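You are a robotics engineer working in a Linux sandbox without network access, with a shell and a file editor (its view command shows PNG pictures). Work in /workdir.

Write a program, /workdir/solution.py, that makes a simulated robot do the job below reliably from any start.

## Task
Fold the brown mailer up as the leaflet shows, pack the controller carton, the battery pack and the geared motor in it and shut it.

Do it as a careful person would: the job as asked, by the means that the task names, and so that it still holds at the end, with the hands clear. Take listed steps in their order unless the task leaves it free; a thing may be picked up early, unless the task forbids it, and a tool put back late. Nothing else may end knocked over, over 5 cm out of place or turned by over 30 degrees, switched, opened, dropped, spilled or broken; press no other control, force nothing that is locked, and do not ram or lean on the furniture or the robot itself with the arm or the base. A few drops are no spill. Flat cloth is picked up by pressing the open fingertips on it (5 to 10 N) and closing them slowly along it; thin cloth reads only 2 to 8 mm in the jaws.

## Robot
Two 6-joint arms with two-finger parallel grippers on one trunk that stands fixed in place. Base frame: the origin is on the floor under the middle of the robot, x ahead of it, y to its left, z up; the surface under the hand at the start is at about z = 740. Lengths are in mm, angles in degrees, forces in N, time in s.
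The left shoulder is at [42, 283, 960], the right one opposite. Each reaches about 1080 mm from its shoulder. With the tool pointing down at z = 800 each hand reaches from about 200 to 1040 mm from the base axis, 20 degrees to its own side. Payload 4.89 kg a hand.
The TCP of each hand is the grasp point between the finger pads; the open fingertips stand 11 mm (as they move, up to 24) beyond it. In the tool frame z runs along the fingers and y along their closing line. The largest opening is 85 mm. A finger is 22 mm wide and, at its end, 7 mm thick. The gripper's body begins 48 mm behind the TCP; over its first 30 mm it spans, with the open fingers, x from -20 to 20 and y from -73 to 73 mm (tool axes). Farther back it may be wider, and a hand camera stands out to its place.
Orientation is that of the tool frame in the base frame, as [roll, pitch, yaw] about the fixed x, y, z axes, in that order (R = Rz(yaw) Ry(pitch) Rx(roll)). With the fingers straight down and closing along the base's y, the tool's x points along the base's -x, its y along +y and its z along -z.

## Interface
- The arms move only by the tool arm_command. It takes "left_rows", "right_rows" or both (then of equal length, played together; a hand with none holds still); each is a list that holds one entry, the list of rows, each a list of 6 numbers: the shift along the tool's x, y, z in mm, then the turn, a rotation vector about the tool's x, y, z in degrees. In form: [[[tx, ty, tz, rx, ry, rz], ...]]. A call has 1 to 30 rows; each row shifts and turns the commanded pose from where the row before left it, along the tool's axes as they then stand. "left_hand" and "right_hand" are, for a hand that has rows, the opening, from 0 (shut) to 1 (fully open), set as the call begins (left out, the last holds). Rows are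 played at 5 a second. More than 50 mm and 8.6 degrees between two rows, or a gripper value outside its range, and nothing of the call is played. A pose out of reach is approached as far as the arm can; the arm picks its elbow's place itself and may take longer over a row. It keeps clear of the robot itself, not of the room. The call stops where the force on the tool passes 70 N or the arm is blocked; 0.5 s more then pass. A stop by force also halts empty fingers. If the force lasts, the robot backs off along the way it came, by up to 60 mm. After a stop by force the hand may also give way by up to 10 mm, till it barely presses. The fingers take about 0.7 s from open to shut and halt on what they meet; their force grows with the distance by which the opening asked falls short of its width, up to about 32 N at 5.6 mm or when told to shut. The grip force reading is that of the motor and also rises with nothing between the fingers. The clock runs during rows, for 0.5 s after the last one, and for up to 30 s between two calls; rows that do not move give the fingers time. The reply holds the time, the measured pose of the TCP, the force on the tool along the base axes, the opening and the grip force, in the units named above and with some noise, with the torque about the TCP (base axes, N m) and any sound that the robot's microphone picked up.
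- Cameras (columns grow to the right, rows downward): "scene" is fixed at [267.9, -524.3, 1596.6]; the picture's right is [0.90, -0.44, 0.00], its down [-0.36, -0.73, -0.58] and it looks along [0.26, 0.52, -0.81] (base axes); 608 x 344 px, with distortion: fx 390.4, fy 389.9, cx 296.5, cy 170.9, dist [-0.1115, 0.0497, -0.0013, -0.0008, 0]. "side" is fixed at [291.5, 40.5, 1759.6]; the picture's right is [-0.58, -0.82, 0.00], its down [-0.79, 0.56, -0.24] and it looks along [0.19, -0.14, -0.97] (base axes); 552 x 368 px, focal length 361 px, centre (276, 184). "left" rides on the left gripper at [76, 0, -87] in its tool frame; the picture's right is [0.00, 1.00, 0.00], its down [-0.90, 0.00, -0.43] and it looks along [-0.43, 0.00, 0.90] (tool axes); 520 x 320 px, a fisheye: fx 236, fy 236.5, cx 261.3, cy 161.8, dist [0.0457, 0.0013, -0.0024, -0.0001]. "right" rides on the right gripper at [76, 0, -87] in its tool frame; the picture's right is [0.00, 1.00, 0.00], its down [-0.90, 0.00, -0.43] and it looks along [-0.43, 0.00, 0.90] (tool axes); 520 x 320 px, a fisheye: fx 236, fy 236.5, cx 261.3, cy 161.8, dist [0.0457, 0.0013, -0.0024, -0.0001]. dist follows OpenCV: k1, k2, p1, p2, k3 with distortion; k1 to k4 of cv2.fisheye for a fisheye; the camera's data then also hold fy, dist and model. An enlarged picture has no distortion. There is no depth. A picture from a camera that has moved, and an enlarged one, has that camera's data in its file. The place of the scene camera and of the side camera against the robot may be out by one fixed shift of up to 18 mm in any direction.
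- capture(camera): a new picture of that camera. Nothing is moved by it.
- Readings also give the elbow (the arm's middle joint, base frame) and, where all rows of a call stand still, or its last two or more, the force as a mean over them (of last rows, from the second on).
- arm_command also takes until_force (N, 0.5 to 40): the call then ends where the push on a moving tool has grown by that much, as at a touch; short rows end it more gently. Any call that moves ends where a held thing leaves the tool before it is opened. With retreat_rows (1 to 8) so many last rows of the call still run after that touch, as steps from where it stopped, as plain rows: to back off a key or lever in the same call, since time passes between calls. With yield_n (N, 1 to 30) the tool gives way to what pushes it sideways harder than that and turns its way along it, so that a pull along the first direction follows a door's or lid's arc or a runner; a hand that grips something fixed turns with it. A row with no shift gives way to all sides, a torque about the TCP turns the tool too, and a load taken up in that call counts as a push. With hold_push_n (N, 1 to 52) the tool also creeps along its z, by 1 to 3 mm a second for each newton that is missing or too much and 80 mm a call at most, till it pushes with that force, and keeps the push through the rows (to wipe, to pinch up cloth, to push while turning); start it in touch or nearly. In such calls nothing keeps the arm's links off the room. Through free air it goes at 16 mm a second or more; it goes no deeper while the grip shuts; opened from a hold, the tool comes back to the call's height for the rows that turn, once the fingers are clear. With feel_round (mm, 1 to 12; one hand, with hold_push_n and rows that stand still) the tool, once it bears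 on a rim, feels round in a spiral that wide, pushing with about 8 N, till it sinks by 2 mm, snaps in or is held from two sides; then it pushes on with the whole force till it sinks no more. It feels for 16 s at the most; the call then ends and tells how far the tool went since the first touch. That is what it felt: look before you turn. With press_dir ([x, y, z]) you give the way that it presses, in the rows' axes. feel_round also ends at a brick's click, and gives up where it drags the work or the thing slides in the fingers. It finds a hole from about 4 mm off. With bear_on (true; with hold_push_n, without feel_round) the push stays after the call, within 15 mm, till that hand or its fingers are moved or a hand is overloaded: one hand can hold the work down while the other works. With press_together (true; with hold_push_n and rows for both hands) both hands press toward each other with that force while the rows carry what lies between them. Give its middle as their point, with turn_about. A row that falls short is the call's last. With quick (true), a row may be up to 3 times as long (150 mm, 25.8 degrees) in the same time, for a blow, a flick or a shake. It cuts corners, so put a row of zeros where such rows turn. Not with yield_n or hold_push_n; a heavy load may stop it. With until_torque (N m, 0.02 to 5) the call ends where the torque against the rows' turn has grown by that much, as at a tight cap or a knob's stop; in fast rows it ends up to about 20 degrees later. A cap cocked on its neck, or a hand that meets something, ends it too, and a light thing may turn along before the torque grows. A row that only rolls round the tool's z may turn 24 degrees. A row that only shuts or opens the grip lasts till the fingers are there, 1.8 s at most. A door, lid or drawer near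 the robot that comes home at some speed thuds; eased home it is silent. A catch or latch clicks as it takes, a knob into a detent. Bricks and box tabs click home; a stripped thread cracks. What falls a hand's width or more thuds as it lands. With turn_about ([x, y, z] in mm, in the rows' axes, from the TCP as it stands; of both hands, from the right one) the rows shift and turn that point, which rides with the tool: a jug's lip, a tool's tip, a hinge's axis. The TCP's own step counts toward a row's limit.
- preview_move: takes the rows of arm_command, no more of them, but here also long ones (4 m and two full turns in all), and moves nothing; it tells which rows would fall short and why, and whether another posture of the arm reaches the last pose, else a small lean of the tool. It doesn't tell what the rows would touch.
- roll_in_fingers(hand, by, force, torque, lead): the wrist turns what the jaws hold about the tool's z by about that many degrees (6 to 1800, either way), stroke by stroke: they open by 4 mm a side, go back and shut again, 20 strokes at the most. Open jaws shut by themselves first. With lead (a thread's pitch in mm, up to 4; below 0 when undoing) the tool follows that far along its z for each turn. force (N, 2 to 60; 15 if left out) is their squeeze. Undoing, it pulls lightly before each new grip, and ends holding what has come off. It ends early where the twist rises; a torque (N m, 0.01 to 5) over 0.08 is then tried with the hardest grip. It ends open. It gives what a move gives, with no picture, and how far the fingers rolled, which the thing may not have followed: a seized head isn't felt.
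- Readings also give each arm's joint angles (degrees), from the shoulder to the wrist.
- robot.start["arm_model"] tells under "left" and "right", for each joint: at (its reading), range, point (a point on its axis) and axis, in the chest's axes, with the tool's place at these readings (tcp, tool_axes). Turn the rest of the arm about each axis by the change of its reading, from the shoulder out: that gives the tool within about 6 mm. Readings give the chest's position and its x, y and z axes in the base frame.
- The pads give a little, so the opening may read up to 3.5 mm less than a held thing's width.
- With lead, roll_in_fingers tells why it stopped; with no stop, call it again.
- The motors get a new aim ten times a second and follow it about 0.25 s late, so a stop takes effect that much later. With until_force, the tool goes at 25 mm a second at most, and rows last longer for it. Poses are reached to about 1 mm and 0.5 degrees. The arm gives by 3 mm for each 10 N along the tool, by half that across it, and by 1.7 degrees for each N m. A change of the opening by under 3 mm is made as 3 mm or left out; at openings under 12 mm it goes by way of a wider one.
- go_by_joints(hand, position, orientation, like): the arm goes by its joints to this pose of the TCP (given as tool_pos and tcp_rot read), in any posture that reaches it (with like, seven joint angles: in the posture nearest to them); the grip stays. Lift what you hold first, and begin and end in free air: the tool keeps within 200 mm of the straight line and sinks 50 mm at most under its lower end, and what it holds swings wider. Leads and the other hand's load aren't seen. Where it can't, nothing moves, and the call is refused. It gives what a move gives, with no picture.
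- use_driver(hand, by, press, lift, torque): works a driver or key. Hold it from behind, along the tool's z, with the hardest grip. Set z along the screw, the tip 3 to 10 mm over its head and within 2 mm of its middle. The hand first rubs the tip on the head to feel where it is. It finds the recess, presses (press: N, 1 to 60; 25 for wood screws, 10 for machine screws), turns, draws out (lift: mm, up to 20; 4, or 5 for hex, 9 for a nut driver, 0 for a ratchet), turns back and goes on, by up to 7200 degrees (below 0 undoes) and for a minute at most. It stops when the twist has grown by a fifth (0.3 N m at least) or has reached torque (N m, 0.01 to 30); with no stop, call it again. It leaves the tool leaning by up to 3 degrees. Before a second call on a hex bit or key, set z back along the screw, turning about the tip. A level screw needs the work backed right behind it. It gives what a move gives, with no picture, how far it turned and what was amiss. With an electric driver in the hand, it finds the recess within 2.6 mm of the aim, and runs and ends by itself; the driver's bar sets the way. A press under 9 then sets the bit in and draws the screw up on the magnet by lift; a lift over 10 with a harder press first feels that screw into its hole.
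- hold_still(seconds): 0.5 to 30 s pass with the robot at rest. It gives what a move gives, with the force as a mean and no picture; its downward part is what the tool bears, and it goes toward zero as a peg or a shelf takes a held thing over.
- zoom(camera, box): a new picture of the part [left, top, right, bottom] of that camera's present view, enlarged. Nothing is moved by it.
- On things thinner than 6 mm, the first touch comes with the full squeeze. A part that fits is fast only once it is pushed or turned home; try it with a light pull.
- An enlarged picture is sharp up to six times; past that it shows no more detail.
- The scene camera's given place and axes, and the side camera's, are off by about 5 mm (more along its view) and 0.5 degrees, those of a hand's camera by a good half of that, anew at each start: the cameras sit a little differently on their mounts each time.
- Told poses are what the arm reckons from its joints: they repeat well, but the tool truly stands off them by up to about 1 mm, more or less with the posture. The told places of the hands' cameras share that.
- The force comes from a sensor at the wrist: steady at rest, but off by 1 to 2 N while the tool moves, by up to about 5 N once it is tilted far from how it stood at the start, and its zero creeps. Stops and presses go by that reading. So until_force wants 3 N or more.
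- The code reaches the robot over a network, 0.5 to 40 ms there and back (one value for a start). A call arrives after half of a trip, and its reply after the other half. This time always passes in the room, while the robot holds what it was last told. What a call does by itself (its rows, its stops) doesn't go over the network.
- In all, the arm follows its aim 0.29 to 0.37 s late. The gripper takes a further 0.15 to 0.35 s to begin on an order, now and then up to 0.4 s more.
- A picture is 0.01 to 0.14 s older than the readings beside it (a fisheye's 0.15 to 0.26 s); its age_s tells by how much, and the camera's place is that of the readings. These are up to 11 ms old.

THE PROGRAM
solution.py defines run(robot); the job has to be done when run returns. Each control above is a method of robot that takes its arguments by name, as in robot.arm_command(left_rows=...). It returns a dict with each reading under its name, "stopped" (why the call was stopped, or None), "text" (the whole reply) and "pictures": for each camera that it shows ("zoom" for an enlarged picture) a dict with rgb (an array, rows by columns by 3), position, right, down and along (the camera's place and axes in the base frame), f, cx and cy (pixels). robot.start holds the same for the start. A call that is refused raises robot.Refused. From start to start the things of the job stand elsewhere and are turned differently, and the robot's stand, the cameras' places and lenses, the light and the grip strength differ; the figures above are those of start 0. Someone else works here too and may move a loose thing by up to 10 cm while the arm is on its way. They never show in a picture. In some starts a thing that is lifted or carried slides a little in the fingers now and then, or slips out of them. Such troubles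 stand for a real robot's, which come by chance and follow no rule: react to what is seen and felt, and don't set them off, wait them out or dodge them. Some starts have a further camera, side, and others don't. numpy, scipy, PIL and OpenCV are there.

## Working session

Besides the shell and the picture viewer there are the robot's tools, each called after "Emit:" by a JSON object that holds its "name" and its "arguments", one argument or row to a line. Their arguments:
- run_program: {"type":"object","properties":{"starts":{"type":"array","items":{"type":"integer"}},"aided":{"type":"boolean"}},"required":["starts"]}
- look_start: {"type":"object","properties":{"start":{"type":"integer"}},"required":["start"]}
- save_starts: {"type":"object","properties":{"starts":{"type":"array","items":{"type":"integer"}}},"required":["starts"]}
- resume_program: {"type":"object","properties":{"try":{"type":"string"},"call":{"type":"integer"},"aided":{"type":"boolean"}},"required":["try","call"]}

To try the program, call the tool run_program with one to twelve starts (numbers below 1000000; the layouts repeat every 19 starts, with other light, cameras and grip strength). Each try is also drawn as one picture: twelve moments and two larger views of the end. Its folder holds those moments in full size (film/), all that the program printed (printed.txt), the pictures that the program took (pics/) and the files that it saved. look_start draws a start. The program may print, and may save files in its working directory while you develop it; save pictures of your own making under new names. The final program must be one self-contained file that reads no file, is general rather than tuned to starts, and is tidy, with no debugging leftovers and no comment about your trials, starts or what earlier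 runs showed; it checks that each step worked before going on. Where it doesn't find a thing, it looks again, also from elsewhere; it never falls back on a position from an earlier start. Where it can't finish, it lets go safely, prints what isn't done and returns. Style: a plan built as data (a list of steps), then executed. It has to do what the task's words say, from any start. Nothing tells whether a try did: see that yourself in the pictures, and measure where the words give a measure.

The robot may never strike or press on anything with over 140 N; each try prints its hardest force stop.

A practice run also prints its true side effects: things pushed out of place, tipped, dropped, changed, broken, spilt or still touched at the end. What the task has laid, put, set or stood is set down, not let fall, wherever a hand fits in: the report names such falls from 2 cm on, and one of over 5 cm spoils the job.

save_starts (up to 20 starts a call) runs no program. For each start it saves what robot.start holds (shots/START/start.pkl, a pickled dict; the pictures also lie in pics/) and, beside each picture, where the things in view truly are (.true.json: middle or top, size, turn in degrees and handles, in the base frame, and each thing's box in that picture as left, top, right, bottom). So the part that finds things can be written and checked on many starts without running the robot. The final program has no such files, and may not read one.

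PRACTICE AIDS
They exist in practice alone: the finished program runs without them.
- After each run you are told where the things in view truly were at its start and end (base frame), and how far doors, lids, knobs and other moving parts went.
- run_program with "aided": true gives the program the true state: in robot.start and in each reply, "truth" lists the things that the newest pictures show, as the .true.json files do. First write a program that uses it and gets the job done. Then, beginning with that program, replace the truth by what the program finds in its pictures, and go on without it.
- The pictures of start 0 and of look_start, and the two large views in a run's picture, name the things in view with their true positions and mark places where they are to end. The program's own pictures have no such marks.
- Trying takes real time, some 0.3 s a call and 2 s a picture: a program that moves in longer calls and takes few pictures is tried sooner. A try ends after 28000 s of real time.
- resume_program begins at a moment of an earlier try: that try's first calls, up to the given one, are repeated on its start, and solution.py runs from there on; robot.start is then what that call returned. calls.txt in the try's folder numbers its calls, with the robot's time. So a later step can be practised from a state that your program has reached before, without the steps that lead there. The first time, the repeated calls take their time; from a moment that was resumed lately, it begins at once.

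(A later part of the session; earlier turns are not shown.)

Emit:
{"name": "run_program", "arguments": {
  "starts": [110,105,103,107,117,118]
}}

```text
start 110: the program ran to its end; ended at 678 s after 400 calls; force stops 0; side effects: none; picture: runs/069_start110/film.png
truly, at the start (base frame, mm): brown mailer middle [401.0, -99.0, 741.0], turned -88.0 degrees; controller carton middle [532.0, -337.0, 749.0], turned 23.0 degrees; brown mailer inside top [405.0, -99.0, 743.0], turned -88.0 degrees; battery pack middle [644.0, 273.0, 749.0], turned 14.0 degrees; geared motor middle [453.0, 297.0, 749.0], turned 12.0 degrees; brown mailer right lid wing middle [587.0, -198.0, 741.0], turned to 0.0 degrees (shut 90.0, open 0.0); leaflet middle [833.0, -112.0, 873.0], turned -94.0 degrees; brown mailer left lid wing middle [579.0, 14.0, 741.0], turned to 0.0 degrees (shut 90.0, open 0.0); brown mailer tuck flap middle [669.0, -89.0, 741.0], turned to -0.0 degrees (shut 90.0, open 0.0); brown mailer right back ear middle [496.0, -212.0, 741.0], turned to 0.0 degrees (shut 90.0, open 0.0); brown mailer lid middle [583.0, -92.0, 741.0], turned to -0.0 degrees (shut 90.0, open 0.0); brown mailer left back ear middle [487.0, 21.0, 741.0], turned to 0.0 degrees (shut 90.0, open 0.0); brown mailer left inner wall middle [394.0, 98.0, 741.0], turned to 0.0 degrees (shut 90.0, open 0.0); brown mailer left wall top middle [395.0, 63.0, 741.0], turned to 0.0 degrees (shut 90.0, open 0.0); brown mailer back wall middle [493.0, -95.0, 741.0], turned to -0.0 degrees (shut 90.0, open 0.0); brown mailer left outer wall middle [397.0, 27.0, 741.0], turned to -0.0 degrees (shut 90.0, open 0.0)
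truly, at the end (base frame, mm): brown mailer middle [452.0, -78.0, 741.0], turned -88.0 degrees; controller carton middle [454.0, -126.0, 752.0], turned 1.0 degrees; brown mailer inside top [456.0, -78.0, 743.0], turned -88.0 degrees; battery pack middle [456.0, -23.0, 752.0], turned 3.0 degrees; geared motor middle [456.0, -70.0, 752.0], turned 3.0 degrees; brown mailer left wall top middle [449.0, 12.0, 806.0], turned to 92.0 degrees (shut 90.0, open 0.0); brown mailer right wall top middle [455.0, -168.0, 806.0], turned to 93.1 degrees (shut 90.0, open 0.0); brown mailer left lid wing middle [450.0, 4.0, 780.0], turned to 89.1 degrees (shut 90.0, open 0.0); brown mailer right lid wing middle [455.0, -161.0, 780.0], turned to 89.1 degrees (shut 90.0, open 0.0); brown mailer left outer wall middle [449.0, 15.0, 774.0], turned to 89.6 degrees (shut 90.0, open 0.0); brown mailer right outer wall middle [455.0, -172.0, 774.0], turned to 89.6 degrees (shut 90.0, open 0.0); brown mailer left inner wall middle [449.0, 8.0, 774.0], turned to 87.4 degrees (shut 90.0, open 0.0); brown mailer right inner wall middle [455.0, -165.0, 774.0], turned to 86.3 degrees (shut 90.0, open 0.0); brown mailer right front ear middle [422.0, -169.0, 773.0], turned to 89.5 degrees (shut 90.0, open 0.0); brown mailer left front ear middle [416.0, 11.0, 773.0], turned to 89.5 degrees (shut 90.0, open 0.0); brown mailer left back ear middle [481.0, 13.0, 772.0], turned to 89.5 degrees (shut 90.0, open 0.0)
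truly, parts that move: brown mailer right lid wing turns from 90 (shut) to 0 (open) degrees: 0 at the start, 0 to 153.7 on the way, 89.1 at the end; brown mailer left lid wing turns from 90 (shut) to 0 (open) degrees: 0 at the start, -0.1 to 150.3 on the way, 89.1 at the end; brown mailer tuck flap turns from 90 (shut) to 0 (open) degrees: -0 at the start, -32.9 to 109.4 on the way, 88.4 at the end; brown mailer right back ear turns from 90 (shut) to 0 (open) degrees: 0 at the start, -1.3 to 150.3 on the way, 89.6 at the end; brown mailer lid turns from 90 (shut) to 0 (open) degrees: -0 at the start, -53.1 to 91.2 on the way, 91.2 at the end; brown mailer left back ear turns from 90 (shut) to 0 (open) degrees: 0 at the start, -2 to 147.9 on the way, 89.5 at the end; brown mailer left inner wall turns from 90 (shut) to 0 (open) degrees: 0 at the start, 0 to 109.9 on the way, 87.4 at the end; brown mailer left wall top turns from 90 (shut) to 0 (open) degrees: 0 at the start, 0 to 98.1 on the way, 92 at the end
The mailer is packed and shut.

start 105: the program ran to its end; ended at 652 s after 386 calls; force stops 0; side effects: none; picture: runs/069_start105/film.png
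truly, at the start (base frame, mm): brown mailer middle [399.0, 136.0, 741.0], turned -105.0 degrees; controller carton middle [377.0, -255.0, 749.0], turned 48.0 degrees; brown mailer inside top [403.0, 135.0, 743.0], turned -105.0 degrees; battery pack middle [646.0, 402.0, 749.0], turned 61.0 degrees; geared motor middle [354.0, 442.0, 749.0], turned 58.0 degrees; brown mailer right lid wing middle [549.0, -13.0, 741.0], turned to 0.0 degrees (shut 90.0, open 0.0); brown mailer lid middle [575.0, 90.0, 741.0], turned to -0.0 degrees (shut 90.0, open 0.0); brown mailer right back ear middle [457.0, 1.0, 741.0], turned to 0.0 degrees (shut 90.0, open 0.0); brown mailer tuck flap middle [658.0, 69.0, 741.0], turned to -0.0 degrees (shut 90.0, open 0.0); brown mailer back wall middle [488.0, 113.0, 741.0], turned to -0.0 degrees (shut 90.0, open 0.0); brown mailer left inner wall middle [449.0, 327.0, 741.0], turned to 0.0 degrees (shut 90.0, open 0.0); leaflet middle [833.0, 66.0, 873.0], turned -87.0 degrees; brown mailer left wall top middle [440.0, 293.0, 741.0], turned to 0.0 degrees (shut 90.0, open 0.0); brown mailer right outer wall middle [367.0, 14.0, 741.0], turned to -0.0 degrees (shut 90.0, open 0.0); brown mailer left lid wing middle [602.0, 193.0, 741.0], turned to 0.0 degrees (shut 90.0, open 0.0); brown mailer right wall top middle [358.0, -21.0, 741.0], turned to 0.0 degrees (shut 90.0, open 0.0)
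truly, at the end (base frame, mm): brown mailer middle [449.0, 76.0, 741.0], turned -92.0 degrees; controller carton middle [450.0, 28.0, 752.0], turned -3.0 degrees; brown mailer inside top [453.0, 76.0, 743.0], turned -92.0 degrees; battery pack middle [455.0, 130.0, 752.0], turned -1.0 degrees; geared motor middle [450.0, 83.0, 752.0], turned -2.0 degrees; brown mailer right wall top middle [446.0, -14.0, 806.0], turned to 92.9 degrees (shut 90.0, open 0.0); brown mailer left wall top middle [452.0, 166.0, 806.0], turned to 91.6 degrees (shut 90.0, open 0.0); brown mailer right lid wing middle [447.0, -7.0, 780.0], turned to 89.1 degrees (shut 90.0, open 0.0); brown mailer left lid wing middle [453.0, 158.0, 780.0], turned to 89.1 degrees (shut 90.0, open 0.0); brown mailer right outer wall middle [446.0, -18.0, 774.0], turned to 89.6 degrees (shut 90.0, open 0.0); brown mailer left outer wall middle [453.0, 169.0, 774.0], turned to 89.6 degrees (shut 90.0, open 0.0); brown mailer left inner wall middle [452.0, 162.0, 774.0], turned to 87.8 degrees (shut 90.0, open 0.0); brown mailer right inner wall middle [446.0, -11.0, 774.0], turned to 86.5 degrees (shut 90.0, open 0.0); brown mailer left front ear middle [419.0, 167.0, 773.0], turned to 89.5 degrees (shut 90.0, open 0.0); brown mailer right back ear middle [478.0, -15.0, 772.0], turned to 89.5 degrees (shut 90.0, open 0.0); brown mailer right front ear middle [413.0, -13.0, 773.0], turned to 89.5 degrees (shut 90.0, open 0.0)
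truly, parts that move: brown mailer right lid wing turns from 90 (shut) to 0 (open) degrees: 0 at the start, 0 to 153.9 on the way, 89.1 at the end; brown mailer lid turns from 90 (shut) to 0 (open) degrees: -0 at the start, -54.6 to 91.2 on the way, 91.2 at the end; brown mailer right back ear turns from 90 (shut) to 0 (open) degrees: 0 at the start, -1.2 to 147.5 on the way, 89.5 at the end; brown mailer tuck flap turns from 90 (shut) to 0 (open) degrees: -0 at the start, -32 to 114.1 on the way, 88.4 at the end; brown mailer back wall turns from 90 (shut) to 0 (open) degrees: -0 at the start, -0.2 to 136.3 on the way, 91.1 at the end; brown mailer left inner wall turns from 90 (shut) to 0 (open) degrees: 0 at the start, 0 to 109.5 on the way, 87.8 at the end; brown mailer left wall top turns from 90 (shut) to 0 (open) degrees: 0 at the start, 0 to 94.2 on the way, 91.6 at the end; brown mailer right outer wall turns from 90 (shut) to 0 (open) degrees: -0 at the start, -0 to 90.4 on the way, 89.6 at the end
The mailer is packed and shut.

start 103: the program ran to its end; ended at 699 s after 412 calls; force stops 1, the hardest at 70 N; side effects: none; picture: runs/069_start103/film.png
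truly, at the start (base frame, mm): brown mailer middle [682.0, 34.0, 741.0], turned -74.0 degrees; controller carton middle [602.0, -367.0, 749.0], turned 120.0 degrees; brown mailer inside top [686.0, 35.0, 743.0], turned -74.0 degrees; battery pack middle [763.0, 278.0, 749.0], turned 5.0 degrees; geared motor middle [669.0, 390.0, 749.0], turned -176.0 degrees; brown mailer right front ear middle [626.0, -102.0, 741.0], turned to -0.0 degrees (shut 90.0, open 0.0); brown mailer left inner wall middle [629.0, 224.0, 741.0], turned to 0.0 degrees (shut 90.0, open 0.0); brown mailer right outer wall middle [716.0, -88.0, 741.0], turned to -0.0 degrees (shut 90.0, open 0.0); brown mailer right wall top middle [725.0, -122.0, 741.0], turned to 0.0 degrees (shut 90.0, open 0.0); brown mailer right inner wall middle [735.0, -156.0, 741.0], turned to 0.0 degrees (shut 90.0, open 0.0); brown mailer left wall top middle [639.0, 190.0, 741.0], turned to 0.0 degrees (shut 90.0, open 0.0); brown mailer front wall middle [594.0, 9.0, 741.0], turned to 0.0 degrees (shut 90.0, open 0.0); brown mailer left outer wall middle [648.0, 155.0, 741.0], turned to -0.0 degrees (shut 90.0, open 0.0); brown mailer left front ear middle [564.0, 122.0, 741.0], turned to -0.0 degrees (shut 90.0, open 0.0); brown mailer right back ear middle [800.0, -54.0, 741.0], turned to 0.0 degrees (shut 90.0, open 0.0); brown mailer left back ear middle [738.0, 170.0, 741.0], turned to 0.0 degrees (shut 90.0, open 0.0)
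truly, at the end (base frame, mm): brown mailer middle [597.0, 15.0, 741.0], turned -89.0 degrees; controller carton middle [596.0, -33.0, 752.0], turned 180.0 degrees; brown mailer inside top [601.0, 15.0, 743.0], turned -89.0 degrees; battery pack middle [602.0, 69.0, 752.0], turned 2.0 degrees; geared motor middle [599.0, 22.0, 752.0], turned -179.0 degrees; brown mailer right wall top middle [598.0, -75.0, 806.0], turned to 93.2 degrees (shut 90.0, open 0.0); brown mailer left wall top middle [596.0, 105.0, 806.0], turned to 92.1 degrees (shut 90.0, open 0.0); brown mailer right lid wing middle [598.0, -67.0, 780.0], turned to 89.1 degrees (shut 90.0, open 0.0); brown mailer left lid wing middle [596.0, 98.0, 780.0], turned to 89.1 degrees (shut 90.0, open 0.0); brown mailer right outer wall middle [598.0, -78.0, 774.0], turned to 89.6 degrees (shut 90.0, open 0.0); brown mailer left outer wall middle [596.0, 109.0, 774.0], turned to 89.6 degrees (shut 90.0, open 0.0); brown mailer right inner wall middle [598.0, -71.0, 774.0], turned to 86.1 degrees (shut 90.0, open 0.0); brown mailer left inner wall middle [596.0, 102.0, 774.0], turned to 87.2 degrees (shut 90.0, open 0.0); brown mailer left front ear middle [563.0, 105.0, 773.0], turned to 89.5 degrees (shut 90.0, open 0.0); brown mailer right back ear middle [630.0, -74.0, 772.0], turned to 89.5 degrees (shut 90.0, open 0.0); brown mailer left back ear middle [628.0, 106.0, 772.0], turned to 89.5 degrees (shut 90.0, open 0.0)
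truly, parts that move: brown mailer right front ear turns from 90 (shut) to 0 (open) degrees: -0 at the start, -0.2 to 149.3 on the way, 89.5 at the end; brown mailer left inner wall turns from 90 (shut) to 0 (open) degrees: 0 at the start, 0 to 110.3 on the way, 87.2 at the end; brown mailer right outer wall turns from 90 (shut) to 0 (open) degrees: -0 at the start, -0.1 to 90.4 on the way, 89.6 at the end; brown mailer right wall top turns from 90 (shut) to 0 (open) degrees: 0 at the start, -0.1 to 99.6 on the way, 93.2 at the end; brown mailer right inner wall turns from 90 (shut) to 0 (open) degrees: 0 at the start, 0 to 108.3 on the way, 86.1 at the end; brown mailer left wall top turns from 90 (shut) to 0 (open) degrees: 0 at the start, 0 to 96.8 on the way, 92.1 at the end; brown mailer front wall turns from 90 (shut) to 0 (open) degrees: 0 at the start, 0 to 134.2 on the way, 89.2 at the end; brown mailer left outer wall turns from 90 (shut) to 0 (open) degrees: -0 at the start, -0 to 90.4 on the way, 89.6 at the end
fold the front wall up: stopped in row 3 (left hand): the force on the tool passed its limit at 70 N (the readings are from after the stop); the commanded pose is now the measured one
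fold the front wall up: the front wall stands at 8 degrees
The mailer is packed and shut.

start 107: the program ran to its end; ended at 643 s after 378 calls; force stops 0; side effects: none; picture: runs/069_start107/film.png
truly, at the start (base frame, mm): brown mailer middle [373.0, -113.0, 741.0], turned -114.0 degrees; controller carton middle [409.0, -372.0, 749.0], turned 76.0 degrees; brown mailer inside top [376.0, -115.0, 743.0], turned -114.0 degrees; battery pack middle [298.0, 218.0, 749.0], turned -87.0 degrees; geared motor middle [463.0, 233.0, 749.0], turned 22.0 degrees; brown mailer right lid wing middle [494.0, -285.0, 741.0], turned to 0.0 degrees (shut 90.0, open 0.0); brown mailer tuck flap middle [616.0, -224.0, 741.0], turned to -0.0 degrees (shut 90.0, open 0.0); brown mailer lid middle [538.0, -188.0, 741.0], turned to -0.0 degrees (shut 90.0, open 0.0); brown mailer left inner wall middle [454.0, 67.0, 741.0], turned to 0.0 degrees (shut 90.0, open 0.0); brown mailer right back ear middle [407.0, -256.0, 741.0], turned to 0.0 degrees (shut 90.0, open 0.0); leaflet middle [787.0, -83.0, 873.0], turned -88.0 degrees; brown mailer left wall top middle [439.0, 34.0, 741.0], turned to 0.0 degrees (shut 90.0, open 0.0); brown mailer back wall middle [456.0, -151.0, 741.0], turned to -0.0 degrees (shut 90.0, open 0.0); brown mailer left back ear middle [503.0, -44.0, 741.0], turned to 0.0 degrees (shut 90.0, open 0.0); brown mailer left lid wing middle [582.0, -92.0, 741.0], turned to 0.0 degrees (shut 90.0, open 0.0); brown mailer left outer wall middle [425.0, 2.0, 741.0], turned to -0.0 degrees (shut 90.0, open 0.0)
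truly, at the end (base frame, mm): brown mailer middle [452.0, -73.0, 741.0], turned -89.0 degrees; controller carton middle [457.0, -121.0, 752.0], turned 1.0 degrees; brown mailer inside top [456.0, -73.0, 743.0], turned -89.0 degrees; battery pack middle [457.0, -19.0, 752.0], turned 3.0 degrees; geared motor middle [455.0, -65.0, 752.0], turned 2.0 degrees; brown mailer left wall top middle [449.0, 17.0, 806.0], turned to 91.6 degrees (shut 90.0, open 0.0); brown mailer right wall top middle [454.0, -163.0, 806.0], turned to 93.0 degrees (shut 90.0, open 0.0); brown mailer left lid wing middle [450.0, 9.0, 780.0], turned to 89.1 degrees (shut 90.0, open 0.0); brown mailer right lid wing middle [454.0, -155.0, 780.0], turned to 89.1 degrees (shut 90.0, open 0.0); brown mailer left outer wall middle [449.0, 20.0, 774.0], turned to 89.6 degrees (shut 90.0, open 0.0); brown mailer right outer wall middle [454.0, -167.0, 774.0], turned to 89.6 degrees (shut 90.0, open 0.0); brown mailer left inner wall middle [449.0, 13.0, 774.0], turned to 87.7 degrees (shut 90.0, open 0.0); brown mailer right inner wall middle [454.0, -159.0, 774.0], turned to 86.4 degrees (shut 90.0, open 0.0); brown mailer left back ear middle [481.0, 18.0, 772.0], turned to 89.5 degrees (shut 90.0, open 0.0); brown mailer left front ear middle [416.0, 16.0, 773.0], turned to 89.5 degrees (shut 90.0, open 0.0); brown mailer right front ear middle [421.0, -164.0, 773.0], turned to 89.5 degrees (shut 90.0, open 0.0)
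truly, parts that move: brown mailer right lid wing turns from 90 (shut) to 0 (open) degrees: 0 at the start, -0.4 to 153 on the way, 89.1 at the end; brown mailer tuck flap turns from 90 (shut) to 0 (open) degrees: -0 at the start, -32.3 to 112.6 on the way, 88.5 at the end; brown mailer lid turns from 90 (shut) to 0 (open) degrees: -0 at the start, -54.8 to 91.1 on the way, 91.1 at the end; brown mailer left inner wall turns from 90 (shut) to 0 (open) degrees: 0 at the start, 0 to 109.9 on the way, 87.7 at the end; brown mailer right back ear turns from 90 (shut) to 0 (open) degrees: 0 at the start, -1.3 to 146.1 on the way, 89.6 at the end; brown mailer left wall top turns from 90 (shut) to 0 (open) degrees: 0 at the start, 0 to 97.8 on the way, 91.6 at the end; brown mailer back wall turns from 90 (shut) to 0 (open) degrees: -0 at the start, -0.2 to 135.9 on the way, 91.2 at the end; brown mailer left back ear turns from 90 (shut) to 0 (open) degrees: 0 at the start, -2 to 149 on the way, 89.5 at the end
The mailer is packed and shut.

start 117: the program ran to its end; ended at 644 s after 380 calls; force stops 0; side effects: none; picture: runs/069_start117/film.png
truly, at the start (base frame, mm): brown mailer middle [387.0, 27.0, 741.0], turned -78.0 degrees; controller carton middle [409.0, -316.0, 749.0], turned -175.0 degrees; brown mailer inside top [391.0, 28.0, 743.0], turned -78.0 degrees; battery pack middle [375.0, 324.0, 749.0], turned 152.0 degrees; geared motor middle [430.0, 424.0, 749.0], turned -87.0 degrees; brown mailer right lid wing middle [587.0, -39.0, 741.0], turned to 0.0 degrees (shut 90.0, open 0.0); brown mailer right back ear middle [499.0, -68.0, 741.0], turned to 0.0 degrees (shut 90.0, open 0.0); brown mailer right inner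 wall middle [428.0, -166.0, 741.0], turned to 0.0 degrees (shut 90.0, open 0.0); leaflet middle [849.0, -28.0, 873.0], turned -89.0 degrees; brown mailer right wall top middle [421.0, -131.0, 741.0], turned to 0.0 degrees (shut 90.0, open 0.0); brown mailer right outer wall middle [413.0, -96.0, 741.0], turned to -0.0 degrees (shut 90.0, open 0.0); brown mailer left lid wing middle [544.0, 169.0, 741.0], turned to 0.0 degrees (shut 90.0, open 0.0); brown mailer lid middle [565.0, 65.0, 741.0], turned to -0.0 degrees (shut 90.0, open 0.0); brown mailer left back ear middle [452.0, 160.0, 741.0], turned to 0.0 degrees (shut 90.0, open 0.0); brown mailer left inner wall middle [347.0, 220.0, 741.0], turned to 0.0 degrees (shut 90.0, open 0.0); brown mailer tuck flap middle [649.0, 82.0, 741.0], turned to -0.0 degrees (shut 90.0, open 0.0)
truly, at the end (base frame, mm): brown mailer middle [450.0, 19.0, 741.0], turned -91.0 degrees; controller carton middle [452.0, -28.0, 752.0], turned 177.0 degrees; brown mailer inside top [454.0, 19.0, 743.0], turned -91.0 degrees; battery pack middle [458.0, 73.0, 752.0], turned -180.0 degrees; geared motor middle [451.0, 27.0, 752.0], turned -2.0 degrees; brown mailer left wall top middle [452.0, 109.0, 806.0], turned to 92.1 degrees (shut 90.0, open 0.0); brown mailer right wall top middle [448.0, -71.0, 806.0], turned to 92.7 degrees (shut 90.0, open 0.0); brown mailer left lid wing middle [452.0, 102.0, 780.0], turned to 89.1 degrees (shut 90.0, open 0.0); brown mailer right lid wing middle [449.0, -63.0, 780.0], turned to 89.1 degrees (shut 90.0, open 0.0); brown mailer left outer wall middle [452.0, 113.0, 774.0], turned to 89.6 degrees (shut 90.0, open 0.0); brown mailer right outer wall middle [448.0, -74.0, 774.0], turned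 to 89.6 degrees (shut 90.0, open 0.0); brown mailer left inner wall middle [452.0, 106.0, 774.0], turned to 87.3 degrees (shut 90.0, open 0.0); brown mailer right inner wall middle [448.0, -67.0, 774.0], turned to 86.6 degrees (shut 90.0, open 0.0); brown mailer left front ear middle [419.0, 110.0, 773.0], turned to 89.5 degrees (shut 90.0, open 0.0); brown mailer left back ear middle [484.0, 109.0, 772.0], turned to 89.5 degrees (shut 90.0, open 0.0); brown mailer right front ear middle [415.0, -70.0, 773.0], turned to 89.5 degrees (shut 90.0, open 0.0)
truly, parts that move: brown mailer right lid wing turns from 90 (shut) to 0 (open) degrees: 0 at the start, 0 to 149.5 on the way, 89.1 at the end; brown mailer right back ear turns from 90 (shut) to 0 (open) degrees: 0 at the start, -2.1 to 148.6 on the way, 89.5 at the end; brown mailer right inner wall turns from 90 (shut) to 0 (open) degrees: 0 at the start, 0 to 109.6 on the way, 86.6 at the end; brown mailer right wall top turns from 90 (shut) to 0 (open) degrees: 0 at the start, 0 to 99.7 on the way, 92.7 at the end; brown mailer right outer wall turns from 90 (shut) to 0 (open) degrees: -0 at the start, -0.2 to 90.4 on the way, 89.6 at the end; brown mailer left lid wing turns from 90 (shut) to 0 (open) degrees: 0 at the start, -0.5 to 153.5 on the way, 89.1 at the end; brown mailer lid turns from 90 (shut) to 0 (open) degrees: -0 at the start, -54.6 to 91.1 on the way, 91.1 at the end; brown mailer left back ear turns from 90 (shut) to 0 (open) degrees: 0 at the start, -1.3 to 148.5 on the way, 89.5 at the end
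The mailer is packed and shut.

start 118: the program ran to its end; ended at 707 s after 412 calls; force stops 0; side effects: none; picture: runs/069_start118/film.png
truly, at the start (base frame, mm): brown mailer middle [507.0, -258.0, 741.0], turned -47.0 degrees; controller carton middle [551.0, -496.0, 749.0], turned 153.0 degrees; brown mailer inside top [510.0, -255.0, 743.0], turned -47.0 degrees; battery pack middle [558.0, 174.0, 749.0], turned 162.0 degrees; geared motor middle [470.0, 61.0, 749.0], turned 29.0 degrees; brown mailer right wall top middle [617.0, -377.0, 741.0], turned to 0.0 degrees (shut 90.0, open 0.0); brown mailer right front ear middle [519.0, -404.0, 741.0], turned to -0.0 degrees (shut 90.0, open 0.0); brown mailer right outer wall middle [592.0, -350.0, 741.0], turned to -0.0 degrees (shut 90.0, open 0.0); brown mailer right inner wall middle [641.0, -402.0, 741.0], turned to 0.0 degrees (shut 90.0, open 0.0); brown mailer right back ear middle [652.0, -282.0, 741.0], turned to 0.0 degrees (shut 90.0, open 0.0); brown mailer front wall middle [440.0, -320.0, 741.0], turned to 0.0 degrees (shut 90.0, open 0.0); brown mailer left lid wing middle [568.0, -56.0, 741.0], turned to 0.0 degrees (shut 90.0, open 0.0); brown mailer back wall middle [574.0, -195.0, 741.0], turned to -0.0 degrees (shut 90.0, open 0.0); brown mailer right lid wing middle [712.0, -212.0, 741.0], turned to 0.0 degrees (shut 90.0, open 0.0); brown mailer left back ear middle [494.0, -111.0, 741.0], turned to 0.0 degrees (shut 90.0, open 0.0); brown mailer tuck flap middle [703.0, -76.0, 741.0], turned to -0.0 degrees (shut 90.0, open 0.0)
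truly, at the end (base frame, mm): brown mailer middle [473.0, -80.0, 741.0], turned -89.0 degrees; controller carton middle [476.0, -128.0, 752.0], turned 180.0 degrees; brown mailer inside top [477.0, -80.0, 743.0], turned -89.0 degrees; battery pack middle [478.0, -27.0, 752.0], turned -178.0 degrees; geared motor middle [477.0, -73.0, 752.0], turned 1.0 degrees; brown mailer left wall top middle [472.0, 10.0, 806.0], turned to 91.9 degrees (shut 90.0, open 0.0); brown mailer right wall top middle [474.0, -170.0, 806.0], turned to 93.0 degrees (shut 90.0, open 0.0); brown mailer left lid wing middle [473.0, 2.0, 780.0], turned to 89.1 degrees (shut 90.0, open 0.0); brown mailer right lid wing middle [474.0, -162.0, 780.0], turned to 89.5 degrees (shut 90.0, open 0.0); brown mailer left outer wall middle [472.0, 14.0, 774.0], turned to 89.6 degrees (shut 90.0, open 0.0); brown mailer right outer wall middle [474.0, -173.0, 774.0], turned to 89.6 degrees (shut 90.0, open 0.0); brown mailer left inner wall middle [472.0, 6.0, 774.0], turned to 87.4 degrees (shut 90.0, open 0.0); brown mailer right inner wall middle [474.0, -166.0, 774.0], turned to 86.3 degrees (shut 90.0, open 0.0); brown mailer left front ear middle [439.0, 10.0, 773.0], turned to 89.5 degrees (shut 90.0, open 0.0); brown mailer left back ear middle [504.0, 11.0, 772.0], turned to 89.5 degrees (shut 90.0, open 0.0); brown mailer right front ear middle [441.0, -170.0, 773.0], turned to 89.5 degrees (shut 90.0, open 0.0)
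truly, parts that move: brown mailer right wall top turns from 90 (shut) to 0 (open) degrees: 0 at the start, 0 to 99.7 on the way, 93 at the end; brown mailer right front ear turns from 90 (shut) to 0 (open) degrees: -0 at the start, -6.1 to 147.4 on the way, 89.5 at the end; brown mailer right outer wall turns from 90 (shut) to 0 (open) degrees: -0 at the start, -0.2 to 90.4 on the way, 89.6 at the end; brown mailer right inner wall turns from 90 (shut) to 0 (open) degrees: 0 at the start, 0 to 110.2 on the way, 86.3 at the end; brown mailer right back ear turns from 90 (shut) to 0 (open) degrees: 0 at the start, -4 to 148.7 on the way, 89.5 at the end; brown mailer front wall turns from 90 (shut) to 0 (open) degrees: 0 at the start, 0 to 137.8 on the way, 89.2 at the end; brown mailer left lid wing turns from 90 (shut) to 0 (open) degrees: 0 at the start, 0 to 152.4 on the way, 89.1 at the end; brown mailer back wall turns from 90 (shut) to 0 (open) degrees: -0 at the start, -0.1 to 137.3 on the way, 91.2 at the end
The mailer is packed and shut.
```

```bash
cd /workdir; wc -l solution.py; ls runs | tail -12; ls runs/069_start103
```

```text
1244 solution.py
067_start34
067_start36
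067_start37
067_start39
067_start48
068_start34
069_start103
069_start105
069_start107
069_start110
069_start117
069_start118
calls.txt
film
film.png
pics
printed.txt
solution.py
```

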